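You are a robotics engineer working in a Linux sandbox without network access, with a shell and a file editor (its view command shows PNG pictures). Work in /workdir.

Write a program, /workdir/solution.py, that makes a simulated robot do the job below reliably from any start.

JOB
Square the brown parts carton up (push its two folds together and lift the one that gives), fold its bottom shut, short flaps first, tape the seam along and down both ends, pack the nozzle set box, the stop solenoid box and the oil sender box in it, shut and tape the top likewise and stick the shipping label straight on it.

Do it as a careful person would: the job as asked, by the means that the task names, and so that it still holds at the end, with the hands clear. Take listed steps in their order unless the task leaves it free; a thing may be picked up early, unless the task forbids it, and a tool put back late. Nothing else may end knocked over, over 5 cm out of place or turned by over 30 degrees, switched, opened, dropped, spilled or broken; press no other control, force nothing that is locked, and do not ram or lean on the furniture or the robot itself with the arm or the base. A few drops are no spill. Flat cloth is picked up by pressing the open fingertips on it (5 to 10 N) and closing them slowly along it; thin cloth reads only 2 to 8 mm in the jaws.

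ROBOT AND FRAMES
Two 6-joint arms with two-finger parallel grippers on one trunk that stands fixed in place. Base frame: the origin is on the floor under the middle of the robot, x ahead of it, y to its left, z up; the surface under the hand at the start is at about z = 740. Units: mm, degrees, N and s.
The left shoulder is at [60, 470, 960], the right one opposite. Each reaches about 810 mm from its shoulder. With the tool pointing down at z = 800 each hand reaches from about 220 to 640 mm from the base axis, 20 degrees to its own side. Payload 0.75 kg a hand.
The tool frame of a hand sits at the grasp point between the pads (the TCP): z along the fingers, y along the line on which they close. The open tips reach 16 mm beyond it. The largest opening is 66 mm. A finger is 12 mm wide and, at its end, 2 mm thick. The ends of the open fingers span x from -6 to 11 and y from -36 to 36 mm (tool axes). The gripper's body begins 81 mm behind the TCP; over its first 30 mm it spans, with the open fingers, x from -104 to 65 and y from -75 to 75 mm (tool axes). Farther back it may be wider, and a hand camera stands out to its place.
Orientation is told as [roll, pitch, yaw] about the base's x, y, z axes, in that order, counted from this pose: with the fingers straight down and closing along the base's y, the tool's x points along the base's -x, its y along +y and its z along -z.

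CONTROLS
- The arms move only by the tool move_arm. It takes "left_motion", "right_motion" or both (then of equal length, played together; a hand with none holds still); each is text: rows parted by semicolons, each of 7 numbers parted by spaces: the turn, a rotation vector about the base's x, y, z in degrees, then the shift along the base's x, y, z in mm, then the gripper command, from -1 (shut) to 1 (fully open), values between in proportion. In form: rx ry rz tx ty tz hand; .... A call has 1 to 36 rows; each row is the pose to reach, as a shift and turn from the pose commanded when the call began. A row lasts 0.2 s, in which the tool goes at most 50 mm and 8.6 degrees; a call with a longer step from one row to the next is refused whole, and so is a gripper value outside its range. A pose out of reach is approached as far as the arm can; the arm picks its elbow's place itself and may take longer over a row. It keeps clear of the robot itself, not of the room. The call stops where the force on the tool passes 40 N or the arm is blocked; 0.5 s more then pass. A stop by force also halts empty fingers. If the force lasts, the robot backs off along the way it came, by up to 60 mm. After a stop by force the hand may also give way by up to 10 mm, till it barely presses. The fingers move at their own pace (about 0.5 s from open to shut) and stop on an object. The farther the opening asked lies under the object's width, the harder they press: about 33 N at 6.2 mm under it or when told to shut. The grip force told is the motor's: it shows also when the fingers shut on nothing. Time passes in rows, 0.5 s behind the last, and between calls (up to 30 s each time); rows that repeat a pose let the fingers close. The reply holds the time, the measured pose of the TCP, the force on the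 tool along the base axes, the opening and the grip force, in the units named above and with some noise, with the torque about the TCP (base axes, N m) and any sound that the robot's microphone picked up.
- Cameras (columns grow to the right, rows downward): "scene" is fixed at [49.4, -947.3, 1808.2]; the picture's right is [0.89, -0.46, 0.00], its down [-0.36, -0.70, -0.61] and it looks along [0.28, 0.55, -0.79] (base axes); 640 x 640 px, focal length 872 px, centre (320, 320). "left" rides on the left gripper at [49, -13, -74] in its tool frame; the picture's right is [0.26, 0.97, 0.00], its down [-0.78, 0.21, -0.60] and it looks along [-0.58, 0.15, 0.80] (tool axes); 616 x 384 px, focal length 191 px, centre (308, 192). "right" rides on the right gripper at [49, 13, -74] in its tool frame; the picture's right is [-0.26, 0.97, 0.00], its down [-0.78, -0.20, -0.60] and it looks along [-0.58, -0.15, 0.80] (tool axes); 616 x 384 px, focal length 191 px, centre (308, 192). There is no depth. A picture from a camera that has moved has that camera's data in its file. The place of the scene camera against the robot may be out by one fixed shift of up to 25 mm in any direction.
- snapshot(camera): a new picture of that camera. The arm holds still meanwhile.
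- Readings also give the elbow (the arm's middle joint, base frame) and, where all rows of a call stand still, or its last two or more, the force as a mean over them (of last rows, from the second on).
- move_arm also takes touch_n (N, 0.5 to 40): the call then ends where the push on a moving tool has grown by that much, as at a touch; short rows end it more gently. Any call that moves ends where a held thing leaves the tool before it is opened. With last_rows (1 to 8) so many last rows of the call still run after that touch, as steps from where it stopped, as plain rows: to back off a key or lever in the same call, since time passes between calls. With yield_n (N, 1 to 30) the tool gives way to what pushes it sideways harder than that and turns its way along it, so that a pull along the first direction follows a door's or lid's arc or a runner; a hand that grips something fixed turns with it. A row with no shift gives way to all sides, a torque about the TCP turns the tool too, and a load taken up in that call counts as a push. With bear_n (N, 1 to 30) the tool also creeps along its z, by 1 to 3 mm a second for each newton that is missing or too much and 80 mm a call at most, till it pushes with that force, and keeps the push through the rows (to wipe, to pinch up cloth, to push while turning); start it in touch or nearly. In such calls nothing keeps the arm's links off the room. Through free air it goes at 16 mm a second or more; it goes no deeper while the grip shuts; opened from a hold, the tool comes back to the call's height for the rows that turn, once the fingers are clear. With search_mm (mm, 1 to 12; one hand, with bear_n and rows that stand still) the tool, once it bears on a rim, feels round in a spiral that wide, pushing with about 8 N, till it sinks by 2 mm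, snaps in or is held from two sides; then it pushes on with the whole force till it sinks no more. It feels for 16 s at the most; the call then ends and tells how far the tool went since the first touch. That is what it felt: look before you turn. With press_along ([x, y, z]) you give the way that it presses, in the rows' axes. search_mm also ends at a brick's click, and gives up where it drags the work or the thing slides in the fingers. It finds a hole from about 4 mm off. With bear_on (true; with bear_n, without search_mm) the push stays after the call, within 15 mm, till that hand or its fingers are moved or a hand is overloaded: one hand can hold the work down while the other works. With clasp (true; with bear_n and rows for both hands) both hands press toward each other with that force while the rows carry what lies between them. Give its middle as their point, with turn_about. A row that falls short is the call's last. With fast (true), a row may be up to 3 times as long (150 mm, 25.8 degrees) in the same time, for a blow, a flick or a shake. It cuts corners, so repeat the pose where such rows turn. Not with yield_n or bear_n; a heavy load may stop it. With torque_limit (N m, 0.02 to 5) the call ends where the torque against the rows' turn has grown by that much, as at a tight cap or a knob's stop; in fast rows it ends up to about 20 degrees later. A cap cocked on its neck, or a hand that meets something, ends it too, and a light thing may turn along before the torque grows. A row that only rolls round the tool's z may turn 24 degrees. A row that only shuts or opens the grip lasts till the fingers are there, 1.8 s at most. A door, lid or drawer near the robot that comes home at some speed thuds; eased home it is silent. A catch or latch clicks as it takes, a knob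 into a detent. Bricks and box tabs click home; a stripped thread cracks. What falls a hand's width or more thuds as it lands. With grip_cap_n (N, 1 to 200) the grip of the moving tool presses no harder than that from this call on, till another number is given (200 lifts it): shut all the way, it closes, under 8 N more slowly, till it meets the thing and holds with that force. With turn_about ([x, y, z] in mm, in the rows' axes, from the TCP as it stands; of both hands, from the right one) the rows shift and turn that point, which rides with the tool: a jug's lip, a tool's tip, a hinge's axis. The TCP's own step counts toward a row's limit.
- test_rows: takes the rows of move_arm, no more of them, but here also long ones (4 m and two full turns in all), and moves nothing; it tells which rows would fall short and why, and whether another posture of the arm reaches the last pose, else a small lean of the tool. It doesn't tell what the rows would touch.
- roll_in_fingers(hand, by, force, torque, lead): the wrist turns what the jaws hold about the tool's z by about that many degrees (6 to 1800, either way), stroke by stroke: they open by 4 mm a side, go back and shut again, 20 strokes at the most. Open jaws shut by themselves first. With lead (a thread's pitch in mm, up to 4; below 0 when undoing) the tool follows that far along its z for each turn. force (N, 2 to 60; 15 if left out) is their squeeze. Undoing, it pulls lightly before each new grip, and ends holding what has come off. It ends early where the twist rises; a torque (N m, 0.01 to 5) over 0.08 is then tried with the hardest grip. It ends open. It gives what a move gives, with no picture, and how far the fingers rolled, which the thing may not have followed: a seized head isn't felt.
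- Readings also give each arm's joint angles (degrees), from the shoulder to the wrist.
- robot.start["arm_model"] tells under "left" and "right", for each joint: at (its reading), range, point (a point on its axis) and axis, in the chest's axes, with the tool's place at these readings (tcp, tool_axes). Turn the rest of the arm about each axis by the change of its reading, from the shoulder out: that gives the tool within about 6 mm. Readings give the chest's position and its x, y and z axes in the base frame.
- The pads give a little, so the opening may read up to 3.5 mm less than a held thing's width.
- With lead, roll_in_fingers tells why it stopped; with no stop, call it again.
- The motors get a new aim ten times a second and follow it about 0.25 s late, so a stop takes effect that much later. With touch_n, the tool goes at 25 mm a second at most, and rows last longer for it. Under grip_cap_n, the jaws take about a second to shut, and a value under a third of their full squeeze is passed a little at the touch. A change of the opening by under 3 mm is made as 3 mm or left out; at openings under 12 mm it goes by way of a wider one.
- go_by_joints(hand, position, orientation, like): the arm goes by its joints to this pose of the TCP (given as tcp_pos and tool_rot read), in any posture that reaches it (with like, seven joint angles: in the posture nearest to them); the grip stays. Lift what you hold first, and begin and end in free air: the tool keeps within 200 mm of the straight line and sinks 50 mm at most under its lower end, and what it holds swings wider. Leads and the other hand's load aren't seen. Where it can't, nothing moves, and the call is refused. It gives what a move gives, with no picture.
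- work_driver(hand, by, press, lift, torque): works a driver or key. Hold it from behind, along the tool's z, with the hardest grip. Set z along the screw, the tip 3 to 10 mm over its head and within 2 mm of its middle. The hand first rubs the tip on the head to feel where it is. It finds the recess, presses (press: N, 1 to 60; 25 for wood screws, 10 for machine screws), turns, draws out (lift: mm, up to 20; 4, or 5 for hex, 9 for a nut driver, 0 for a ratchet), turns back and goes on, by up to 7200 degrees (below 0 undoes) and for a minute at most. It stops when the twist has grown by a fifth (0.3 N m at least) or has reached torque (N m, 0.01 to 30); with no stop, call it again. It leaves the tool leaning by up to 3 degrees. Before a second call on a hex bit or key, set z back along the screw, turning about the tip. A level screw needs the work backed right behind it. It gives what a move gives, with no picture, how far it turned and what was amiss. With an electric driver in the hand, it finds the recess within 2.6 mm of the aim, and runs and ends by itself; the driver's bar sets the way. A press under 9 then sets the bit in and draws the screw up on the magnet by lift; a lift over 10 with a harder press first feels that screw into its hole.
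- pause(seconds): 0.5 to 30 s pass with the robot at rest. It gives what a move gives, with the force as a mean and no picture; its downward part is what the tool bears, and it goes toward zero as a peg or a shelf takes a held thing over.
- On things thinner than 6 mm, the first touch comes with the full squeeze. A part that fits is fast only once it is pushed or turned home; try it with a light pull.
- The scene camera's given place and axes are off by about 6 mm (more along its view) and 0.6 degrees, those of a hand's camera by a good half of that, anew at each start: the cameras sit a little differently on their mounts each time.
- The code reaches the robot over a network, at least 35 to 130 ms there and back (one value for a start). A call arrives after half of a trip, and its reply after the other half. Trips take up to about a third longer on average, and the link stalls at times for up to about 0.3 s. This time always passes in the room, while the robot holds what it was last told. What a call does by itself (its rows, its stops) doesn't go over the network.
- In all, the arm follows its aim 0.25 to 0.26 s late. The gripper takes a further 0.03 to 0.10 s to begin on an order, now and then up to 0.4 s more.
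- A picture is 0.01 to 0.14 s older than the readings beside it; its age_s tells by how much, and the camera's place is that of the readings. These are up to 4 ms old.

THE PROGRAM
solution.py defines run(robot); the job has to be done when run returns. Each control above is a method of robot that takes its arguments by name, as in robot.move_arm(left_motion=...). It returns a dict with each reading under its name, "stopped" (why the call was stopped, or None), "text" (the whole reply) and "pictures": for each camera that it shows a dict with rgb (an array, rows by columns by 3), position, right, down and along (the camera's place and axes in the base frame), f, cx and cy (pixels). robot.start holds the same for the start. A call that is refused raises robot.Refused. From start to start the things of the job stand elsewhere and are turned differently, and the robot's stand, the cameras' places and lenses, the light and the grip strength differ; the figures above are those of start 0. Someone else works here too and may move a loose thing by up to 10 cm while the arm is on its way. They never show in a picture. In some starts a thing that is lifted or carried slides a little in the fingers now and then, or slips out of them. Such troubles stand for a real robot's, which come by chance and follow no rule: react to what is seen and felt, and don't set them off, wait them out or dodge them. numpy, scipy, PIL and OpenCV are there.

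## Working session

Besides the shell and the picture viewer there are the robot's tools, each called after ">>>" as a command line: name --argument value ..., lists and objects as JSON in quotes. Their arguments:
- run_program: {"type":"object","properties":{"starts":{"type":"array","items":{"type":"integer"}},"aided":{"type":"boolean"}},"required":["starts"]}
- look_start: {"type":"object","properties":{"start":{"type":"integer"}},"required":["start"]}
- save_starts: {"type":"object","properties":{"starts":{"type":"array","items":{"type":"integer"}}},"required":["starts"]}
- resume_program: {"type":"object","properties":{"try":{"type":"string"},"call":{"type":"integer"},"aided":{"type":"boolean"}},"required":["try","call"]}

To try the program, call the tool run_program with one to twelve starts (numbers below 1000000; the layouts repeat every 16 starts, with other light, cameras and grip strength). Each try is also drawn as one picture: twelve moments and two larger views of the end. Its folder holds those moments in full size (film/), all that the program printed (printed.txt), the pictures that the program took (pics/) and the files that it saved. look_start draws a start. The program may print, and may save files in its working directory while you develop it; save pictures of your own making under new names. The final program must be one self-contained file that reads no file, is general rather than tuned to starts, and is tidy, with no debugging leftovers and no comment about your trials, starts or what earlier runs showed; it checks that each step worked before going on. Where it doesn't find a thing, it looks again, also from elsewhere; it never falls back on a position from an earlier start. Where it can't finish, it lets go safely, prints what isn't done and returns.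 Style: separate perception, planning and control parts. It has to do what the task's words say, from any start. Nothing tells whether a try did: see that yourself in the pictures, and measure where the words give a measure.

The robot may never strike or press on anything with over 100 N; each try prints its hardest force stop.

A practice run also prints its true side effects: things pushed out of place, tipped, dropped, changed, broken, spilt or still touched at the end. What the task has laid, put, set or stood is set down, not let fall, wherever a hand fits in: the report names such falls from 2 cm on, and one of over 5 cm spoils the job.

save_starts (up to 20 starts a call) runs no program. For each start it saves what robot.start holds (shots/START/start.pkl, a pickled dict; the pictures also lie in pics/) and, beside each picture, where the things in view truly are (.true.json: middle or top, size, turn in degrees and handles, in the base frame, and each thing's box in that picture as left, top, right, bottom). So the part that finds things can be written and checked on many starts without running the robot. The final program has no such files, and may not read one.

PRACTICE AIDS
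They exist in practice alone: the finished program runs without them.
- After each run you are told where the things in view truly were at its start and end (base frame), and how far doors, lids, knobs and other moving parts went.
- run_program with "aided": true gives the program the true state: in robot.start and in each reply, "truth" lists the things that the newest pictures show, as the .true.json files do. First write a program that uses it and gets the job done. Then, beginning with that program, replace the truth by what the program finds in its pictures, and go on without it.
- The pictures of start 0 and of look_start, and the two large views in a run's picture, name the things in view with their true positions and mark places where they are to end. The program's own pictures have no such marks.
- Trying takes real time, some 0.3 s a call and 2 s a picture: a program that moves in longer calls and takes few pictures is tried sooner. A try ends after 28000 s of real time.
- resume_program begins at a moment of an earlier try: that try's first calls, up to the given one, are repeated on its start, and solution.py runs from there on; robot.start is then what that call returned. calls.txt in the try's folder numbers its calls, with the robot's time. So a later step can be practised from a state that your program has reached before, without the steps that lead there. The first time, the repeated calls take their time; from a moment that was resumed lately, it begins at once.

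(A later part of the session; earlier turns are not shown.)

```bash
cd /workdir && wc -l src/*.py && cat src/job.py
```

```text
   191 src/ctl.py
   175 src/dev.py
   155 src/geo.py
   853 src/job.py
   640 src/plan.py
   556 src/see.py
   172 src/things.py
  2742 total


# ======================================================================================
# The job: getting about and looking, which every step needs
# ======================================================================================

class Unfinished(Exception):
    """The job can't go on."""


def attempts(failure, count=3):
    """Counts the tries at a step, which leaves the loop once it is seen to have worked."""
    yield from range(count)
    raise Unfinished(failure)


class Worker:
    """The robot, and what it knows of the bench."""

    def __init__(self, robot):
        self.rig = Rig(robot)
        self.left, self.right = self.rig.left, self.rig.right
        self.eyes, self.poses, self.doubted = None, {}, set()
        self.taping_place = self.packing_place = self.gun_home = None
        self.tube = self.tipped = self.standing = None
        self.top = UPRIGHT_TOP
        self.put_down = None

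    @property
    def mouth(self):
        return on_bench(self.standing, self.top)

    @property
    def clear_level(self):
        """The height at which the fingertips pass over everything."""
        return self.top + FLAP + 45

    def room(self, but, standing=None):
        """What a hand that goes for this thing has to keep clear of, now or once the carton stands somewhere."""
        standing = self.standing if standing is None else standing
        if standing is None:
            return room_of(self.poses, *(name for name in self.poses if name != but))
        others = (name for name in self.poses if name not in (but, CARTON))
        return room_of(self.poses, *others) + [standing_obstacle(standing)]

    def both(self, pose_of, frame, *steps, **options):
        """Both hands go through poses that mirror each other."""
        self.rig.move(**{hand: [pose_of(frame, hand, *step) for step in steps] for hand in HANDS}, **options)

    def rise(self, *hands):
        low = {hand: raised(hand, self.rig.arms[hand].goal, self.clear_level) for hand in hands
               if self.rig.arms[hand].goal[0][2] < self.clear_level - 5}
        if low:
            step = min(map(lifting_step, low, low.values())) if self.put_down else 40
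            self.rig.move(step=step, free=True, **low)

    def hop(self, **poses):
        """Up, across and down to the given poses. A hand that is not named goes to its rest; None keeps it still."""
        poses = {hand: pose for hand, pose in {**REST, **poses}.items() if pose is not None}
        moving = {hand: pose for hand, pose in poses.items()
                  if steps_needed(self.rig.arms[hand].goal, pose, 8, 3) > 1 or pose is not REST[hand]}
        for _ in range(2):
            self.rise(*moving)
            if not moving or self.rig.travel(**{hand: raised(hand, pose, self.clear_level) for hand, pose in moving.items()}):
                break
        low = {hand: pose for hand, pose in moving.items() if pose[0][2] < self.clear_level}
        if low:
            self.rig.move(free=True, **low)

    def check_grip(self, hand, width):
        if not -12 < self.rig.arms[hand].width - width < 11:
            raise Mishap(f"the {hand} hand doesn't hold what it should")

    def lower(self, *hands):
        """Lowers a load till it touches down."""
        self.rig.move(step=5, touch_n=10, **{hand: lifted(self.rig.arms[hand].goal, -130) for hand in hands})

    def let_go(self):
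        """Puts down what is held, opens the hands and draws them back along the fingers."""
        with contextlib.suppress(Mishap):
            if self.put_down:
                self.put_down()
        self.put_down = None
        for hand, arm in self.rig.arms.items():
            with contextlib.suppress(Mishap):
                self.rig.move(dwell=2, grip_cap_n=200, **{hand: (None, None, min(FULL_OPENING, arm.width + 16))})
                if arm.p[2] < self.clear_level + 60:
                    back = within_reach(hand, arm.p - 110 * arm.R[:, 2] + 10 * Z, arm.R)
                    self.rig.move(step=20, free=True, **{hand: (back, arm.R)})

    @contextlib.contextmanager
    def careful(self):
        """After a mishap the hands let go safely, so that the step can look and try again."""
        try:
            yield
        except Mishap:
            self.let_go()
        self.put_down = None

    def pictures(self, *cameras):
        return [self.eyes.picture(shot) for shot in self.rig.shoot(*cameras)]

    def view(self, **poses):
        with self.careful():
            self.hop(**{hand: raised(hand, pose, self.clear_level) for hand, pose in poses.items()})

    def look(self, target, finder, skew=0.0):
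        """Looks at a place from more and more sides till the finder gives something."""
        pictures = []
        for variant in range(3):
            self.view(**side_views(vec(*target), variant, skew))
            pictures += self.pictures(*HANDS, "scene")
            found = finder(pictures)
            if found is not None:
                return found
        return None

    def overview(self, variant):
        shots = []
        for i, poses in enumerate(survey_poses(variant)):
            self.view(**poses)
            shots += self.rig.shoot(*HANDS, *["scene"] * (i % 4 == 0))
        return shots

    def screened(self, pictures, name):
        """The pictures without what the feeder and the standing carton may hide of a thing."""
        parts = on_table([(None, FEEDER)], *self.poses[LABEL])
        if self.standing is not None:
            parts += standing_carton(self.top)(self.standing)
        level = max(solid[:, 2].max() for _, solid in MODELS[name](self.poses[name]))
        return [picture.hide([solid for _, solid in parts], level) for picture in pictures]

    def locate(self, name, finder=None):
        """Finds a thing on the table near where it was last seen, else anywhere."""
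        last, finder = self.poses[name], finder or FINDERS[name]
        pose = self.look((*last[:2], TABLE), lambda pictures: finder(self.screened(pictures, name), around(last, 180)))
        for variant in attempts(f"the {name} is nowhere to be seen"):
            if pose is None:
                pose = finder(self.screened(map(self.eyes.picture, self.overview(variant)), name))
            if pose is not None:
                self.poses[name] = pose[:3]
                return pose

    def glance(self, name, *hands):
        """The thing's pose as seen from where the hands hover; None unless it has hardly changed."""
        last = self.poses[name]
        pose = sure(Fit(MODELS[name], last, (8, 8, 5), self.screened(self.pictures(*hands, "scene"), name)), 0.4)
        return pose if pose is not None and near(pose, last, 15, 12) else None

    def confirm(self, name, *hands):
        """Makes sure that nobody has moved a thing. One that had to be looked for just now is taken to be there."""
        pose = self.glance(name, *hands)
        if pose is None and name not in self.doubted:
            self.doubted.add(name)
            raise Mishap(f"the {name} has been moved")
        self.doubted.discard(name)
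        return self.poses[name] if pose is None else pose

    def sees_standing(self, top, guesses):
        """The hands look from opposite corners, so that each sees one short flap against the table."""
        found = self.look((*guesses[0][:2], top - 50), lambda pictures: find_standing_carton(pictures, top, guesses), 48)
        if found is not None:
            self.top, self.standing = top, found
        return found is not None

    def see_carton(self, place=None, flaps=None):
        """Finds the standing carton, which may have gone to a place, and each flap to an angle. Gives their angles."""
        places = [self.standing[:3]] + [place] * (place is not None)
        before = self.standing[3:].clip(None, 90)
        angles = product(*map(set, zip(before, before if flaps is None else flaps)))
        guesses = [vec(*where, *some) for where in places for some in angles]
        if not self.sees_standing(self.top, guesses):
            raise Unfinished("the carton isn't standing where it should")
        return self.standing[3:]


def survey(worker):
    """Finds everything, calibrates the arms and cameras on it, and chooses where to work."""
    for variant in range(3):
        shots = worker.overview(variant)
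        eyes = worker.eyes = Eyes(shots)
        eyes.calibrate(shots, [(flat_carton, spot_flat_carton([eyes.picture(shot) for shot in shots]))])
        found = find_everything([eyes.picture(shot) for shot in shots])
        if CARTON in found:
            fit = eyes.calibrate(shots, [(MODELS[name], pose) for name, pose in found.items()])
            worker.poses.update(zip(found, fit.values.reshape(-1, 3)))
            if len(worker.poses) == len(FINDERS) and fit.agreement > 0.75:
                for hand, arm in worker.rig.arms.items():
                    arm.correct(eyes.offsets[hand])
                worker.taping_place, worker.packing_place = taping_place(worker.poses), packing_place(worker.poses)
                return
    raise Unfinished("not all things are seen clearly")


# ======================================================================================
# The job: picking things up and setting them down
# ======================================================================================

def take_box(worker, name, hold):
    hand, rig = hold.hand, worker.rig
    worker.hop(**{hand: raised(hand, box_grip(name, worker.poses[name], hold, 85), 0)})
    pose = worker.poses[name] = worker.confirm(name, hand)
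    rig.settle(**{hand: box_grip(name, pose, hold, 35)})
    rig.move(step=12, **{hand: box_grip(name, pose, hold)})
    if norm(rig.arms[hand].lag()) > 9:
        raise Mishap(f"a finger has landed on the {name}")
    rig.move(dwell=3, **{hand: (None, None, 0)})
    worker.check_grip(hand, BOXES[name][2])
    worker.put_down = functools.partial(return_box, worker, name, hold)


def set_box_down(worker, name, spot, hold):
    hand, level, move = hold.hand, hold._replace(roll=0), worker.rig.move
    move(step=15, **{hand: box_grip(name, spot, level, lift=10, opening=0)})
    move(step=5, **{hand: box_grip(name, spot, level, lift=-4, opening=0)})
    move(dwell=2, **{hand: box_grip(name, spot, level, lift=-1)})
    worker.poses[name], worker.put_down = spot, None
    move(step=20, free=True, **{hand: raised(hand, box_grip(name, spot, level, 85), 0)})


def lift_box(worker, hand, pose):
    worker.rig.move(step=min(15, lifting_step(hand, pose)), free=True, **{hand: pose})


def return_box(worker, name, hold):
    """Takes a box back to where it was picked up, or failing that lowers it where it is."""
    worker.check_grip(hold.hand, BOXES[name][2])
    try:
        worker.hop(**{hold.hand: box_grip(name, worker.poses[name], hold._replace(roll=0), lift=40, opening=0)})
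        set_box_down(worker, name, worker.poses[name], hold)
    except Mishap:
        worker.lower(hold.hand)


def move_box(worker, name, spot_cost):
    """Carries a box to the spot on the table that costs least."""
    for _ in attempts(f"the {name} can't be moved", 6):
        room = worker.room(name)
        hold, spot = plan_carry(name, worker.poses[name], room, spot_cost)
        with worker.careful():
            take_box(worker, name, hold)
            way = carrying_way(name, worker.poses[name], spot, hold, room)
            lift_box(worker, hold.hand, way[0])
            worker.rig.move(step=25, free=True, **{hold.hand: way[1:]})
            worker.check_grip(hold.hand, BOXES[name][2])
            set_box_down(worker, name, spot, hold)
        if near(worker.locate(name), spot, 20, 180) and hold.hand == "left":
            return


def grab_gun(worker):
    """Picks the gun up by its handle."""
    move, arm = worker.rig.move, worker.right
    worker.hop(right=gun_grip(handy(worker.poses[GUN]), 130))
    pose = worker.poses[GUN] = worker.confirm(GUN, "right")
    if worker.gun_home is None:
        worker.gun_home = pose
    move(right=gun_grip(handy(pose), 45), step=15, free=True)
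    worker.rig.settle(right=gun_grip(handy(pose), 45))
    move(right=gun_grip(handy(pose)), step=10, free=True)
    move(right=(None, None, 0), dwell=5)
    worker.check_grip("right", GUN_HANDLE_WIDTH)
    worker.put_down = functools.partial(lay_gun, worker, pose)
    move(right=(arm.p + 150 * Z, None), step=15, free=True)


def carry_gun(worker, *poses):
    """The gun is heavy, so it goes slowly."""
    for pose in poses:
        worker.rig.travel(right=pose, pace=0.6)
        worker.check_grip("right", GUN_HANDLE_WIDTH)


def set_gun_down(worker, spot):
    move, arm, pose = worker.rig.move, worker.right, handy(spot)
    carry_gun(worker, gun_grip(pose, lift=150, opening=0))
    move(right=gun_grip(pose, lift=40, opening=0), step=15, free=True)
    worker.check_grip("right", GUN_HANDLE_WIDTH)
    move(right=gun_grip(pose, lift=-4, opening=0), step=5)
    move(right=(None, None, 50), dwell=3)
    worker.poses[GUN], worker.put_down = pose, None
    move(right=(arm.p + 15 * Z, None), step=10)
    move(right=(arm.p + 130 * Z, None), step=20, free=True)


def lay_gun(worker, spot):
    worker.check_grip("right", GUN_HANDLE_WIDTH)
    worker.hop(right=gun_grip(handy(spot), lift=150, opening=0))
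    set_gun_down(worker, spot)


def hang_gun(worker, side):
    """Lifts the gun by the end of its handle in a light grip, in which it swings down."""
    rig, pose = worker.rig, worker.poses[GUN]
    grip = functools.partial(tail_grip, pose, side, tail_lean(pose, side, worker.room(GUN)))
    worker.hop(right=grip(110))
    rig.move(right=grip(45), step=15, free=True)
    rig.settle(right=grip(45))
    rig.move(right=grip(), step=10, free=True)
    rig.move(right=(None, None, 0), dwell=7, grip_cap_n=12)
    worker.check_grip("right", GUN_HANDLE_WIDTH + 5)
    rig.move(right=raised("right", worker.right.goal, HANGING_LEVEL), step=12, free=True)


def lay_hanging_gun(worker, spot):
    move, way = worker.rig.move, laying_way(spot)
    worker.rig.travel(right=raised("right", way[0], HANGING_LEVEL), pace=0.4)
    worker.check_grip("right", GUN_HANDLE_WIDTH)
    move(right=way, step=10)
    move(right=(None, None, 50), dwell=3, grip_cap_n=200)
    worker.poses[GUN] = spot
    move(right=(worker.right.p + 130 * Z, None), step=15, free=True)


def move_gun(worker, spot):
    """Sees to it that the gun lies at a spot and the right way up, however it has fallen."""
    for _ in attempts("the tape gun can't be put in its place", 7):
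        seen = worker.locate(GUN, find_gun_either_way)
        pose, side = seen[:3], seen[3]
        if side > 0 and near(pose, spot, 30, 22):
            return
        with worker.careful():
            if side > 0 and is_handy(pose, worker.room(GUN)):
                grab_gun(worker)
                lay_gun(worker, spot)
< truncated lines 335-530 >
...0, *worker.standing[5:]))
        if min(flaps[:2]) > 55 and near(worker.standing, worker.taping_place, 12 + 6 * attempt, 5 + 2 * attempt):
            return


FOLDING_WAY = (12, 46), (24, 41), (35, 26), (42, 11), (45, -4)
LIFTING_WAY = (-88, 2, 35), (-58, 6, 35), (-45, 34, 30), (-20, 46)


def fold_sides_together(worker):
    mouth = worker.mouth
    worker.hop(**{hand: side_folder(mouth, hand, -25, 92) for hand in HANDS})
    worker.both(side_folder, mouth, (-25, 46), step=15, free=True)
    worker.both(side_folder, mouth, *FOLDING_WAY, step=7, dwell=10)


def fold_sides_singly(worker):
    """The right hand keeps both short flaps down till the first long one lies over them."""
    move = worker.rig.move
    left, right = (functools.partial(side_folder, worker.mouth, hand) for hand in HANDS)
    worker.hop(left=left(-90, 60, 35), right=right(42, 100, 22, FULL_OPENING))
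    move(left=left(*LIFTING_WAY[0]), right=right(42, -16, 22, FULL_OPENING), step=12)
    move(left=[left(*step) for step in LIFTING_WAY[1:] + FOLDING_WAY], step=8)
    move(right=[right(42, 60), right(-90, 60, 35), right(*LIFTING_WAY[0])], step=25, free=True)
    move(right=[right(*step) for step in LIFTING_WAY[1:] + FOLDING_WAY], step=8, dwell=10)


def fold_sides(worker):
    """Creases the long flaps over the short ones. They spring halfway back, and are held down for the tape."""
    for attempt in attempts("the long flaps don't fold"):
        with worker.careful():
            (fold_sides_singly if attempt or worker.top == UPRIGHT_TOP else fold_sides_together)(worker)
            worker.both(side_folder, worker.mouth, (40, 20), (25, 60), (0, 90), step=20, free=True)
        if min(worker.see_carton(flaps=(90, 90, 45, 45))[2:]) > 22:
            return


def spread_sides(worker):
    """Bends the long flaps outwards, to make room for a hand."""
    for _ in attempts("the long flaps don't stay open"):
        both = functools.partial(worker.both, side_folder, worker.mouth)
        with worker.careful():
            worker.hop(**{hand: side_folder(worker.mouth, hand, 18, 100) for hand in HANDS})
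            both((18, 52), step=15, free=True)
            both((-10, 50), (-35, 37), (-48, 12), (-48, -3), (-44, -20), step=8, dwell=10)
            both((-40, 15), (-25, 55), (-15, 110), step=20, free=True)
        if max(worker.see_carton(flaps=(0, 0, -60, -60))[2:]) < -45:
            return


# ======================================================================================
# The job: taping
# ======================================================================================

def take_gun(worker, aside):
    """Picks the gun up and sees how it sits in the hand."""
    grab_gun(worker)
    arm, pictures = worker.right, []
    for way, view in gun_showings(worker.mouth):
        worker.check_grip("right", GUN_HANDLE_WIDTH)
        worker.hop(left=view, right=None)
        carry_gun(worker, *way)
        pictures += [picture.relative_to(arm.p, arm.R) for picture in worker.pictures("left", "scene")]
    slip = find_held_gun(pictures)
    if slip is None:
        raise Mishap("the gun isn't seen in the hand")
    gun = HeldGun(slip, aside)
    worker.put_down = functools.partial(put_gun_down, worker, gun)
    if norm(slip[:3]) > 25 or norm(slip[3:]) > 12:
        raise Mishap("the gun sits badly in the hand")
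    return gun


def roll(worker, gun, *steps, **options):
    worker.rig.move(right=[gun.rolling(worker.mouth, *step) for step in steps], **{"step": 5, "swing": 4, **options})
    worker.check_grip("right", GUN_HANDLE_WIDTH)


def tape_far_end(worker, gun):
    """Up the far wall, pressing till the tape is heard to run. The left hand holds both flaps shut."""
    mouth, rig = worker.mouth, worker.rig
    rig.travel(left=seam_holder(mouth, -30, 85))
    rig.move(left=seam_holder(mouth, -30, 50), free=True)
    rig.move(left=seam_holder(mouth, -30, 5), step=8)
    rig.press("left", seam_holder(mouth, -30, 0), -Z, 14)
    roll(worker, gun, (140, 40, 10), (130, -40, 10), step=25, free=True)
    rig.sounds.clear()
    for along in (74, 66, 58):
        roll(worker, gun, (100, -40, 10), (along, -40, 10), (along, -18, 10), (78, -12, 10))
        if rig.sounds[-1:] == ["rip"]:
            break
    rig.sounds.clear()


def tape_far_half(worker, gun):
    """A hand that trails shows the roller to be caught behind the edge."""
    for berth in (0, 16, 30):
        roll(worker, gun, *over_far_edge(berth))
        if worker.right.lag() @ worker.mouth.x > -11:
            break
    roll(worker, gun, (25, -3, 0))


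def tape_near_half(worker, gun):
    """The left hand makes way and presses beside the tape; the gun leans over and goes on along the seam."""
    mouth, rig = worker.mouth, worker.rig
    rig.move(left=[seam_holder(mouth, -35, 15), seam_holder(mouth, -70, 70)], step=15, free=True)
    rig.move(left=[edge_holder(mouth, 150, 70), edge_holder(mouth, 100, 50), edge_holder(mouth, 45, 30)], free=True)
    rig.press("left", edge_holder(mouth, 45, 0), -Z, 14)
    over = gun.through_straight_wrist(mouth, 25, 25)
    rig.move(right=[gun.rolling(mouth, 25, 25, 0), over[0]], step=20, swing=5, free=True)
    rig.move(right=over[1:], step=45, swing=8.1, free=True)
    roll(worker, gun, (32, 22, -55), step=20, free=True)
    roll(worker, gun, *ALONG_NEAR_HALF)


def tape_near_end(worker, gun):
    """Feels for the near wall, rolls down it and cuts the tape. A roller that is caught under the flaps starts again lower."""
    mouth, rig = worker.mouth, worker.rig
    way = ROUND_NEAR_EDGE
    for height in (-8, -20):
        roll(worker, gun, *way, (NEAR_WALL - 10, height, NEAR_LEAN), step=3)
        along = NEAR_WALL + rig.press("right", gun.rolling(mouth, NEAR_WALL, height, NEAR_LEAN), mouth.x, 12, 30)
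        roll(worker, gun, (along, height - 15, NEAR_LEAN), step=4)
        if worker.right.lag() @ Z > -6:
            break
        way = (along, height, NEAR_LEAN), (NEAR_WALL - 10, height + 4, NEAR_LEAN)
    roll(worker, gun, *cutting_way(along, height - 15), step=4, swing=3)
    roll(worker, gun, (-145, 70, -30), step=20, free=True)
    rig.move(left=edge_holder(mouth, 75, 60), step=20, free=True)


def put_gun_down(worker, gun):
    """Turns the wrist back, if it is turned over, and lays the gun where it was taken from."""
    mouth, move, arm = worker.mouth, worker.rig.move, worker.right
    worker.check_grip("right", GUN_HANDLE_WIDTH)
    worker.hop(right=None)
    low = 70 - mouth.local(arm.p + arm.R @ gun.roller)[2]
    if low > 10:
        move(right=lifted(arm.goal, low), step=20, free=True)
    if arm.joints[4] < 0:
        over = gun.through_straight_wrist(mouth, -20, 80)
        move(right=over[-1], step=30, swing=5, free=True)
        move(right=over[-2::-1], step=45, swing=8.1, free=True)
        move(right=gun.rolling(mouth, -20, 80, 0), free=True)
    worker.check_grip("right", GUN_HANDLE_WIDTH)
    carry_gun(worker, gun.beside(mouth, mouth.origin[2] + 80), gun.beside(mouth))
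    set_gun_down(worker, worker.poses[GUN])


def is_taped(worker):
    pictures = []
    for poses in tape_views(worker.mouth):
        with worker.careful():
            worker.hop(**poses)
        pictures += worker.pictures(*HANDS, "scene")
        if tape_is_whole(pictures, worker.mouth):
            return True
    return False


def tape_seam(worker):
    """The strip has to look whole, and to have been heard to be cut only once. After a bad one the gun aims aside."""
    asides = [0, 8, -8, 0, 12, -12]
    for _ in attempts("the tape doesn't cover the seam and both ends", len(asides)):
        worker.locate(GUN)
        with worker.careful():
            gun = take_gun(worker, asides[0])
            for stretch in (tape_far_end, tape_far_half, tape_near_half, tape_near_end, put_gun_down):
                stretch(worker, gun)
            del asides[0]
        if GUN not in worker.doubted:
            move_gun(worker, worker.poses[GUN])
        if min(worker.see_carton(flaps=SHUT)[2:]) > 65 and worker.rig.sounds.count("snap") < 2 and is_taped(worker):
            return


def return_gun(worker):
    move_gun(worker, worker.gun_home)


# ======================================================================================
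# The job: packing
# ======================================================================================

def lower_into_carton(worker, name, hold):
    move, width = worker.rig.move, BOXES[name][2]
    inside = functools.partial(in_carton, name, worker.mouth, hold)
    lift_box(worker, "left", box_grip(name, worker.poses[name], hold, lift=40, opening=0))
    worker.check_grip("left", width)
    worker.hop(left=inside(190))
    worker.rig.settle(left=inside(150))
    worker.check_grip("left", width)
    if not move(left=[inside(45), inside(10)], step=5, touch_n=16) and worker.left.p[2] > inside(20)[0][2]:
        raise Mishap(f"the {name} meets something on its way in")
    move(left=inside(-4), step=5, dwell=1)
    worker.check_grip("left", width)
    move(left=inside(-2, width + 10), dwell=2)
    worker.put_down = None
    move(left=[inside(45, width + 10), inside(190, width + 10)], step=20, free=True)


def is_packed(worker, name):
    """Looks into the carton, and for the box elsewhere if it isn't seen there."""
    worker.see_carton()
    with worker.careful():
        worker.hop(left=inside_view(worker.mouth))
    if shows_through(worker.pictures("left", "scene"), worker.mouth, BOXES[name][0]):
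        return True
    return (np.abs(worker.mouth.local(vec(*worker.locate(name)[:2], 0))[:2]) < (HALF_LENGTH, HALF_WIDTH)).all()


def pack(name, worker):
    worker.locate(name)
    for _ in attempts(f"the {name} doesn't get into the carton", 5):
        room = worker.room(name)
        if packing_hold(name, worker.poses[name], room)[1] > 45:
            move_box(worker, name, lambda spot: 2 * packing_hold(name, spot, room)[1])
        hold, _ = packing_hold(name, worker.poses[name], room)
        with worker.careful():
            take_box(worker, name, hold)
            lower_into_carton(worker, name, hold)
        if is_packed(worker, name):
            del worker.poses[name]
            return


# ======================================================================================
# The job: the label
# ======================================================================================

def take_label(worker, hold):
    """Pinches the label's free corner and lifts it straight off the feeder."""
    rig = worker.rig
    watch = side_views(vec(*worker.poses[LABEL][:2], TABLE))["right"]
    worker.hop(left=label_grip(worker.poses[LABEL], LABEL_LEVEL + 20, hold, 60, 30), right=raised("right", watch, worker.clear_level))
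    worker.confirm(LABEL, "right")
    grip = functools.partial(label_grip, worker.poses[LABEL], hold=hold)
    rig.settle(left=grip(LABEL_LEVEL, back=30, opening=30))
    rig.move(left=grip(LABEL_LEVEL, opening=30), step=8, free=True)
    rig.settle(left=grip(LABEL_LEVEL, opening=30))
    rig.move(left=(None, None, 0), dwell=4)
    rig.move(left=grip(LABEL_LEVEL + 30), step=3, free=True)
    rig.move(left=grip(LABEL_LEVEL + 110), step=15, free=True)


def aim_label(worker, hold):
    """Holds the label over its place. Gives the pose to aim at for it to land there, however it sits in the fingers."""
    mouth, place = worker.mouth, label_place(worker.mouth)
    hover, pictures = label_grip(place, worker.top + 45, hold), []
    for view in held_label_views(mouth):
        worker.hop(left=None, right=view)
        if not pictures:
            worker.rig.move(left=[lifted(hover, 40), hover], step=25, free=True)
        worker.rig.settle(left=hover)
        pictures += worker.pictures("right", "scene")
        seen = find_held_label(pictures, place, worker.top + 45, hold.tilt) if len(pictures) > 2 else None
        if seen is not None:
            return corrected(place, seen)
    raise Mishap("the label isn't in the hand")


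def press_label(worker, along, opening):
    worker.rig.move(right=label_presser(worker.mouth, along, 10, opening), free=True)
    worker.rig.press("right", label_presser(worker.mouth, along, 0, opening), -Z, 6)


def lay_label(worker, aim, hold):
    """The right hand sticks the far half down, so that the left one can slip out from under the near corner."""
    rig, mouth = worker.rig, worker.mouth
    level = worker.top + label_rest(hold)
    rig.settle(left=label_grip(aim, worker.top + 38, hold))
    rig.move(left=label_grip(aim, level, hold), step=3, dwell=1)
    rig.travel(right=label_presser(mouth, 28, 70, 26))
    press_label(worker, 28, 26)
    rig.move(left=label_grip(aim, level + 3, hold, 0, 10), dwell=3)
    rig.move(left=label_grip(aim, level, hold, 50, 10), step=4)
    worker.hop(right=None)
    for along in (18, 6, -6, -18):
        rig.move(right=lifted(worker.right.goal, 18), step=10, free=True)
        press_label(worker, along, 48)
    rig.move(right=lifted(worker.right.goal, 40), step=10, free=True)


def stick_label(worker):
    for _ in attempts("the label doesn't get on to the carton", 4):
        hold = label_hold(worker.locate(LABEL))
        with worker.careful():
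            take_label(worker, hold)
            lay_label(worker, aim_label(worker, hold), hold)
        worker.see_carton()
        place = label_place(worker.mouth)
        seen = worker.look((*place[:2], worker.top), lambda pictures: find_stuck_label(pictures, place, worker.top))
        if seen is not None:
            if not near(seen, place, 25, 6):
                raise Unfinished("the label has gone on crooked")
            return


# ======================================================================================
# The job, step by step
# ======================================================================================

STEPS = [("find the things", survey),
         ("square the carton up", square_carton),
         ("stand it bottom up", stand_upturned),
         ("fold the bottom's short flaps", fold_ends),
         ("fold the bottom's long flaps", fold_sides),
         ("tape the bottom", tape_seam),
         ("tip the carton over", tip_over),
         ("stand it upright", stand_upright),
         ("open its top", spread_sides),
         *((f"pack the {name}", functools.partial(pack, name)) for name in BOXES),
         ("fold the top's short flaps", fold_ends),
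         ("fold the top's long flaps", fold_sides),
         ("tape the top", tape_seam),
         ("stick the label on", stick_label),
         ("put the tape gun back", return_gun)]


def run(robot):
    worker = Worker(robot)
    for index, (_, step) in enumerate(STEPS):
        try:
            step(worker)
        except Exception as trouble:
            worker.let_go()
            print(f"Stopped: {trouble}. Not done: " + "; ".join(title for title, _ in STEPS[index:]) + ".")
            break
    else:
        print("The carton is packed, taped and labelled.")
    with contextlib.suppress(Mishap):
        worker.hop()
```

```bash
cd /workdir && cat src/ctl.py && cat src/dev.py
```

```text
# ======================================================================================
# Control
# ======================================================================================

ROWS_PER_CALL, ROW_SHIFT, ROW_TURN = 36, 49.0, 8.4


class Mishap(Exception):
    """Something has gone wrong that another try may put right."""


def between(a, b, share):
    """The pose that lies a share of the way from pose a to pose b."""
    return a[0] + (b[0] - a[0]) * share, from_rotvec(rotvec(b[1] @ a[1].T) * share) @ a[1]


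def steps_needed(a, b, shift, angle):
    return max(1, math.ceil(norm(b[0] - a[0]) / shift), math.ceil(norm(rotvec(b[1] @ a[1].T)) / angle))


def at_tcp(pose):
    """Poses are those of the point between the fingertips; the robot's rows move its TCP."""
    return pose[0] - TIP * pose[1][:, 2], pose[1]


class Arm:
    """One arm: what it reads, where it is meant to be, and the command that brings it there."""

    def __init__(self, name, reply):
        self.name, self.offsets = name, np.zeros(6)
        self.read(reply)
        self.opening = min(FULL_OPENING, self.width)
        self.lead = vec(0, 0.1, 0.1, 0, 0, 0)
        self.rebase()

    def read(self, reply):
        R = from_rpy(reply[self.name + "_tool_rot"])
        self.told = vec(*reply[self.name + "_tcp_pos"]) + TIP * R[:, 2], R
        self.force = vec(*reply[self.name + "_ft_force"])
        self.width = reply[self.name + "_gripper_width"]
        angles = reply[self.name + "_joint angles"]
        self.joints = nearest_joints(self.name, *self.told, vec(*angles[:2], *angles[3:])) + self.offsets
        self.p, self.R = forward_kinematics(self.name, self.joints)

    def correct(self, offsets):
        """From now on, poses are true ones: the joints stand by `offsets` off their readings."""
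        self.joints, self.offsets = self.joints + offsets - self.offsets, offsets
        self.p, self.R = forward_kinematics(self.name, self.joints)
        self.rebase()

    def command_for(self, q, lead):
        sag, trail = joint_give(q)
        return forward_kinematics(self.name, q - self.offsets - sag + trail * lead)

    def rebase(self):
        """In free air: takes the pose as read for the goal, and infers the command from it."""
        self.goal, self.goal_joints = (self.p, self.R), self.joints
        self.command = self.command_for(self.joints, self.lead)

    def halted(self):
        """After a stop the robot commands the pose at which it stands."""
        sag, trail = joint_give(self.joints)
        self.lead = np.clip(sag / trail, -1, 1)
        self.goal, self.goal_joints = (self.p, self.R), self.joints
        self.command = self.told

    def aim(self, pose):
        """The command for the next goal: each joint is led by as much as friction holds it back."""
        q = nearest_joints(self.name, *pose, self.goal_joints)
        self.lead = np.clip(self.lead + (q - self.goal_joints) / 0.12, -1, 1)
        self.goal, self.goal_joints = pose, q
        return self.command_for(q, self.lead)

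    def lag(self):
        return self.goal[0] - self.p


class Rig:
    """Both arms and the cameras. A waypoint is (position, orientation, opening); None keeps a part."""

    def __init__(self, robot):
        self.robot, self.reply, self.sounds = robot, robot.start, []
        self.arms = {name: Arm(name, robot.start) for name in HANDS}
        self.left, self.right = self.arms["left"], self.arms["right"]

    def take(self, reply):
        self.reply = reply
        self.sounds += re.findall(r"\w+", " ".join(re.findall(r"heard:(.*)", reply["text"])))
        for arm in self.arms.values():
            arm.read(reply)

    def shoot(self, *cameras):
        arms = {name: (arm.joints - arm.offsets, arm.width) for name, arm in self.arms.items()}
        return [Shot(camera, self.robot.snapshot(camera=camera)["pictures"][camera], arms) for camera in cameras]

    def move(self, left=None, right=None, step=40.0, swing=7.0, dwell=0, free=False, **options):
        """Straight moves through waypoints, `step` mm and `swing` degrees a row. False if cut short."""
        routes = {name: route if isinstance(route, list) else [route]
                  for name, route in (("left", left), ("right", right)) if route is not None}
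        last = {name: (*self.arms[name].goal, self.arms[name].opening) for name in routes}
        paths = {name: [] for name in routes}
        for i in range(max(map(len, routes.values()))):
            ends = {}
            for name, route in routes.items():
                given = (*route[min(i, len(route) - 1)], None, None)
                ends[name] = tuple(old if new is None else new for new, old in zip(given, last[name]))
            n = max(steps_needed(last[name], ends[name], step, swing) for name in routes)
            for name, end in ends.items():
                paths[name] += [(*between(last[name], end, k / n), end[2]) for k in range(1, n + 1)]
            last = ends
        return self.follow({name: path + path[-1:] * dwell for name, path in paths.items()}, free, **options)

    def travel(self, left=None, right=None, pace=1.0):
        """A move through free air in which every joint turns evenly."""
        ends = {name: end for name, end in (("left", left), ("right", right)) if end is not None}
        lines, n = {}, 1
        for name, end in ends.items():
            first = self.arms[name].goal_joints
            lines[name] = first, easy_joints(name, end[0], end[1]) - first
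            poses = [forward_kinematics(name, first + lines[name][1] * k / 12) for k in range(13)]
            n = max(n, *(steps_needed(a, b, pace * 44 / 12, pace * 7.6 / 12) for a, b in zip(poses, poses[1:])))
        return self.follow({name: [(*forward_kinematics(name, first + change * k / n), ends[name][2])
                                   for k in range(1, n + 1)] for name, (first, change) in lines.items()}, True)

    def settle(self, tolerance=1.5, **poses):
        """In free air: corrects until the hands read the given poses."""
        for _ in range(4):
            if all(norm(self.arms[name].p - pose[0]) < tolerance for name, pose in poses.items()):
                return
            self.move(free=True, **poses)

    def press(self, hand, pose, way, lag, most=25.0):
        """Moves through a pose and on along a way till the hand trails by `lag`. Gives how far on that was."""
        depth = lag
        while self.move(step=4, dwell=1, **{hand: (pose[0] + depth * way, *pose[1:])}) and depth < most:
            missing = lag - self.arms[hand].lag() @ way
            if missing < 1.5:
                break
            depth += min(missing, lag)
        return depth

    def follow(self, paths, free, **options):
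        """Plays rows of poses. Only a stop for something that left the fingers is passed over."""
        while any(paths.values()):
            rows, owners = {name: [] for name in paths}, []
            last = {name: self.arms[name].command for name in paths}
            for i in range(len(next(iter(paths.values())))):
                aims = {name: self.arms[name].aim(path[i][:2]) for name, path in paths.items()}
                n = max(steps_needed(at_tcp(last[name]), at_tcp(aims[name]), ROW_SHIFT, ROW_TURN) for name in paths)
                for name, aim in aims.items():
                    rows[name] += [(*between(last[name], aim, k / n), paths[name][i][2]) for k in range(1, n + 1)]
                last, owners = aims, owners + [i] * n
            played = len(owners)
            for first in range(0, len(owners), ROWS_PER_CALL):
                if not self.send({name: part[first:first + ROWS_PER_CALL] for name, part in rows.items()}, options):
                    slip = re.search(r"row (\d+).*left the tool", self.reply["stopped"] or "")
                    if not slip:
                        return False
                    played = min(played, first + int(slip[1]))
                    break
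            paths = {name: path[owners[played - 1] + 1:] for name, path in paths.items()}
        if free:
            for name in paths:
                self.arms[name].rebase()
        return True

    def send(self, rows, options):
        motions = {}
        for name, part in rows.items():
            p0, R0 = at_tcp(self.arms[name].command)
            motions[name + "_motion"] = ";".join(
                " ".join("%.3f" % v for v in (*rotvec(R @ R0.T), *(at_tcp((p, R))[0] - p0), 2 * opening / FULL_OPENING - 1))
                for p, R, opening in part)
        try:
            self.take(self.robot.move_arm(**motions, **options))
        except self.robot.Refused as refusal:
            for name in rows:
                self.arms[name].rebase()
            raise Mishap(f"a move was refused ({refusal})")
        stop = self.reply["stopped"]
        done = not stop and "out of reach" not in self.reply["text"]
        for name, part in rows.items():
            arm = self.arms[name]
            arm.command, arm.opening = part[-1][:2], part[-1][2]
            if not done:
                arm.halted()
        if stop and "left the tool" not in stop and "touch_n" not in options:
            raise Mishap("a hand has run into something")
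        return done


# ---- dev only
import pickle, time
np.set_printoptions(precision=1,suppress=True,linewidth=150)
_LOG=open('log.txt','w')
def log(*a):
    _LOG.write(' '.join(str(x) for x in a)+'\n'); _LOG.flush()
def fm(v,k=0): return ','.join('%.*f'%(k,x) for x in v)
_N=[0]; TRUTH={}; _SHOTS=open('shots.pkl','wb')
_send0=Rig.send
def _send(s,rows,options):
    try: ok=_send0(s,rows,options)
    except Mishap as e:
        if 'refused' not in str(e):
            _N[0]+=1; log('  HIT#%d'%_N[0],str(s.reply['stopped'])[:110],*['%s p%s F%s q%s'%(h[0],fm(s.arms[h].p),fm(s.arms[h].force),fm(s.arms[h].joints)) for h in rows])
        raise
    _N[0]+=1
    if not ok: log('  STOP#%d'%_N[0],str(s.reply['stopped'])[:70],[l[:160] for l in s.reply['text'].split('\n') if 'out of reach' in l])
    snd=[l for l in s.reply['text'].split('\n') if 'sound' in l.lower() or 'heard' in l.lower()]
    if snd: log('  SND#%d'%_N[0],' '.join(snd).replace('heard: ',''))
    return ok
Rig.send=_send
_aim0=Arm.aim; _W={}
def _aim(s,pose):
    c=_aim0(s,pose); q=s.goal_joints-s.offsets; sl=reach_left(s.name,*pose)
    if (sl<6 or (q<JOINT_RANGE[:,0]+1).any() or (q>JOINT_RANGE[:,1]-1).any()) and _W.get(s.name)!=_N[0]:
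        _W[s.name]=_N[0]; log('  IKWARN#%d'%_N[0],s.name,q.round(),round(sl))
    return c
Arm.aim=_aim
def _shoot(s,*cams):
    arms={n:(a.joints-a.offsets,a.width) for n,a in s.arms.items()}; out=[]
    for c in cams:
        rep=s.robot.snapshot(camera=c); _N[0]+=1; d=rep['pictures'][c]; out.append(Shot(c,d,arms))
        T={t['name'].replace('brown parts ',''):t for t in rep.get('truth',[])}
        for t in T.values(): t['n']=_N[0]
        TRUTH.update(T)
        pickle.dump((_N[0],c,{**d,'rgb':cv2.imencode('.png',d['rgb'])[1]},arms,T),_SHOTS); _SHOTS.flush()
    return out
Rig.shoot=_shoot
def show(r,tag='',hands='lr'):
    o='#%d %s'%(_N[0],tag)
    for a in r.arms.values():
        if a.name[0] in hands: o+=' |%s p%s e%s F%s w%.0f'%(a.name[0],fm(a.p),fm(-a.lag()),fm(a.force),a.width)
    log(o)
def truth(r,cam='scene'):
    if cam: r.shoot(cam)
    return {k:t for k,t in TRUTH.items() if t['n']>=_N[0]-(0 if cam else 2)}
def state(r,cam='scene',watch=('carton',)):
    T=truth(r,cam); o=[]
    for n,t in T.items():
        if 'now' in t and ('flap' in n and abs(t['now'])>2 or 'left wall' in n): o.append('%s=%.0f'%(''.join(w[0] for w in n.split()[1:]),t['now']))
    for n in watch:
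        if n in T: o.append('%s(%d,%d,%d)y%dt%d'%(n.split()[-1].upper(),*T[n]['centre'],T[n]['yaw'],T[n]['tilt']))
    log('    ',' '.join(sorted(o))); return T

def dbg(s,tag='',cam='scene'):
    show(s.rig,tag); state(s.rig,cam)
def _wrap(cls,name,after=None,res=True):
    f=getattr(cls,name) if cls else globals()[name]
    def g(*a,**k):
        r=f(*a,**k)
        log('#%d'%_N[0],name,*[x.split()[0] if isinstance(x,str) else '%s/%d/%d/%d/%d'%(x[0][0],*x[1:]) for x in a if isinstance(x,(str,Hold))],*([fm(r) if isinstance(r,(np.ndarray,LabelHold)) else r] if res else []),after(r,*a) if after else ''); return r
    setattr(cls,name,g) if cls else globals().__setitem__(name,g)
TN={CARTON:'carton',GUN:'blue tape gun',LABEL:'shipping label'}
def perr(name,p):
    t=TRUTH.get(TN.get(name,name))
    if t is None or p is None: return ''
    return 'err %s,%.0f'%(fm(p[:2]-t['centre'][:2]),wrap(p[2]-t['yaw']-90*(name==LABEL),180))+(' tilt%d'%t['tilt'] if name in BOXES and t['tilt']>3 else '')
import sys, types, traceback
_M=sys.modules['sol']=types.ModuleType('sol')
for _k,_c in list(globals().items()):
    if isinstance(_c,type) and _c.__module__==__name__: _c.__module__='sol'; setattr(_M,_k,_c)
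def true_carton(s):
    if not TRUTH: return ''
    n=max(t['n'] for t in TRUTH.values()); T={k:t for k,t in TRUTH.items() if t['n']>=n-2}
    W={k.split()[1]:vec(*t['centre']) for k,t in T.items() if k.endswith('wall')}
    if 'carton' in T: W['front']=vec(*T['carton']['centre'])
    o=''
    if 'front' in W and 'back' in W: o='%s,%.0f'%(fm(((W['front']+W['back'])/2)[:2]),wrap(heading(W['front']-W['back'])+90,180))
    elif 'left' in W and 'right' in W: o='%s,%.0f'%(fm(((W['left']+W['right'])/2)[:2]),wrap(heading(W['left']-W['right']),180))
    side='bottom' if s.top>900 or s.standing is None else 'top'
    return 'true '+o+' '+' '.join(sorted('%s%.0f'%(k.split()[1][0] if 'flap' in k else 'w',t['now']) for k,t in T.items() if side+' flap' in k or k.endswith('left wall')))
def boxes(s):
    m=s.mouth; return ' '.join('%s(%s)y%dt%d'%(n[:4],fm(m.local(vec(*TRUTH[n]['centre']))),wrap(TRUTH[n]['yaw']-m.yaw-90,180),TRUTH[n]['tilt']) for n in BOXES if n in TRUTH and TRUTH[n]['n']>_N[0]-4 and norm(m.local(vec(*TRUTH[n]['centre']))[:2])<120)
def label_truth(s):
    t=TRUTH.get('shipping label'); m=s.mouth
    return 'true %s y%.0f t%d'%(fm(m.local(vec(*t['centre']))),wrap(t['yaw']+90-m.yaw,180),t['tilt']) if t else ''
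def roll_dbg(s,gun,step):
    m=s.mouth; a=s.right; T=truth(s.rig); g=T.get('blue tape gun'); o=''
    if g and 'handles' in g:
        c=m.local(vec(*g['centre'])); d=m.local(vec(*g['handles'][0]))-c
        lean=math.degrees(math.atan2(d[0],d[2]))+10.66; side=math.degrees(math.asin(d[1]/94.6))
        G=turn(X,-side)@np.column_stack([-Z,X,-Y])@turn(Z,-lean); o='true %s lean %.0f side %.0f'%(fm(c+G@GUN_ROLLER),lean,side)
    log('#%d'%_N[0],' roll',fm(step),'read',fm(m.local(a.p+a.R@gun.roller)),o,'F',fm(a.force@m.R),'C',fm(m.local(vec(*T['carton']['centre']))) if 'carton' in T else '')
def _mishap(s,text):
    Exception.__init__(s,text); log('  MISHAP#%d'%_N[0],text,'<',*['%s:%d'%(f.name,f.lineno) for f in traceback.extract_stack()[:-1] if f.name not in ('move','follow','send','g','_send','<lambda>')][-2:])
Mishap.__init__=_mishap
_wrap(Worker,'locate',lambda r,s,n,*a:perr(n,r)); _wrap(Worker,'glance',lambda r,s,n,*h:perr(n,r))
_wrap(Worker,'sees_standing',lambda r,s,*a:(fm(s.standing) if r else 'NOT SEEN')+' '+true_carton(s),False)
_wrap(None,'see_tube',lambda r,s,*a:fm(s.tube)+' '+true_carton(s),False)
_wrap(None,'see_tipped',lambda r,s,*a:fm(s.tipped) if r else 'NOT SEEN',False)
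_wrap(None,'plan_carry',lambda r,*a:'%s to %s'%(fm(a[1]),fm(r[1])),False)
_wrap(None,'take_box',lambda r,s,n,h:'w%.0f'%s.rig.arms[h.hand].width,False)
_wrap(None,'find_held_gun'); _wrap(None,'is_taped'); _wrap(None,'is_packed',lambda r,s,n:boxes(s)); _wrap(None,'label_hold')
_wrap(None,'aim_label',lambda r,s,h:fm(r-label_place(s.mouth))+' '+label_truth(s),False); _wrap(None,'find_stuck_label',lambda r,p,place,t:fm(r-place) if r is not None else None,False)
_press0=Rig.press
def _press(s,hand,pose,way,lag,most=25.0):
    d=_press0(s,hand,pose,way,lag,most)
    if lag>=10: log('#%d'%_N[0],'press',hand[0],'lag%d depth%.0f F%.0f'%(lag,d,-s.arms[hand].force@way))
    return d
Rig.press=_press
class Stop(Exception): pass
def trace(w,cams=('scene',),info=None,n=999):
    """snapshot and log after every call, in the mouth's frame"""
    send=Rig.send; left=[n]
    def g(s,rows,options):
        try: return send(s,rows,options)
        finally:
            m=w.mouth if w.standing is not None else Frame((0,0,0),0); k=_N[0]; s.shoot(*cams)
            fn=[f for f in traceback.extract_stack() if f.name not in ('move','follow','send','g','_send','_press','press','travel','settle','both','roll','hop','rise')][-1]
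            log('#%d'%k,fn.name[:8],*['%s p%s e%s F%s w%.0f'%(h[0],fm(m.local(a.p)),fm(-a.lag()@m.R),fm(a.force@m.R),a.width) for h,a in s.arms.items() if h in rows],info(w) if info else true_carton(w))
            left[0]-=1
            if left[0]<=0: Rig.send=send; raise Unfinished('trace over')
    Rig.send=g
def gun_truth(w):
    g=TRUTH.get('blue tape gun'); m=w.mouth
    if not g or 'handles' not in g or g['n']<_N[0]-1: return ''
    c=m.local(vec(*g['centre'])); d=m.local(vec(*g['handles'][0]))-c
    lean=math.degrees(math.atan2(d[0],d[2]))+10.66; side=math.degrees(math.asin(d[1]/94.6))
    G=turn(X,-side)@np.column_stack([-Z,X,-Y])@turn(Z,-lean); return 'roller %s l%.0f s%.0f'%(fm(c+G@GUN_ROLLER),lean,side)
def drive(robot,resume=None,last=99,hook=None,only=None):
    w=Worker(robot); first=0
    if resume:
        run,first=resume; d=pickle.load(open('/workdir/runs/%s/ck%d.pkl'%(run,first),'rb'))
        _N[0]=d.pop('_N'); w.__dict__.update(d); w.rig.robot=robot; w.rig.reply=robot.start; w.rig.sounds=[]
    if hook: hook(w)
    steps=STEPS
    if only: steps=(steps*3)[:first]+[(f.__name__,f) for f in only]
    for i in range(first,len(steps)+1):
        w.put_down=None; w.rig.robot=None; rep=w.rig.reply; w.rig.reply=None
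        pickle.dump({**w.__dict__,'_N':_N[0]},open('ck%d.pkl'%i,'wb')); w.rig.robot=robot; w.rig.reply=rep
        log('== ck%d @%d t=%s'%(i,_N[0],rep.get('t')),getattr(steps[i][1],'__name__','pack') if i<len(steps) else 'END')
        if i>last or i==len(steps): break
        try: steps[i][1](w)
        except (Unfinished,Mishap) as e: log('UNFINISHED',e); break
        except Exception: log(traceback.format_exc()[-900:]); break
        if i==0: log('#',*[n[:3]+' '+fm(p)+' '+perr(n,p)+' |' for n,p in w.poses.items()],fm(w.taping_place),fm(w.packing_place))
        if i==15: log('#',label_truth(w))
        if i==16: w.hop()
    return w
_travel0=Rig.travel
def _travel(s,left=None,right=None,pace=1.0):
    for h,e in (('left',left),('right',right)):
        if e is None: continue
        a=s.arms[h].goal_joints; b=easy_joints(h,e[0],e[1]); z=[forward_kinematics(h,a+(b-a)*k/12)[0][2] for k in range(13)]
        if min(z)<min(z[0],z[-1])-22 or b[4]<-45: log('  DIP',h[0],fm(a),'>',fm(b),'%d/%d/%d'%(z[0],min(z),z[-1]),[f.name for f in traceback.extract_stack() if f.name not in ('hop','view','_travel','g','look')][-1])
    return _travel0(s,left,right,pace)
Rig.travel=_travel
def auto_resume(robot,*cands):
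    t=robot.start['t']; best=None
    for run,k in cands:
        m=re.search(r'== ck%d @(\d+) t=([\d.]+)'%k,open('/workdir/runs/%s/log.txt'%run).read()); d=abs(float(m[2])+0.8-t)
        if best is None or d<best[0]: best=(d,run,k)
    log('resume',best); return best[1:]
def edge_trace(pics=True):
    """after each roll or press of the gun: lag, true roller, sounds"""
    global roll
    roll0=roll
    def roll(w,gun,*steps,**o):
        n=len(w.rig.sounds); roll0(w,gun,*steps,**o)
        if o.get('free'): return
        if pics: w.rig.shoot('scene')
        g=gun_truth(w).split()
        log('  ROLL %s lag %s > %s %s'%(fm(steps[-1][:2]),fm((w.right.lag()@w.mouth.R)[::2]),g[1]+g[2] if g else '',''.join(x[0].upper() for x in w.rig.sounds[n:])))
```

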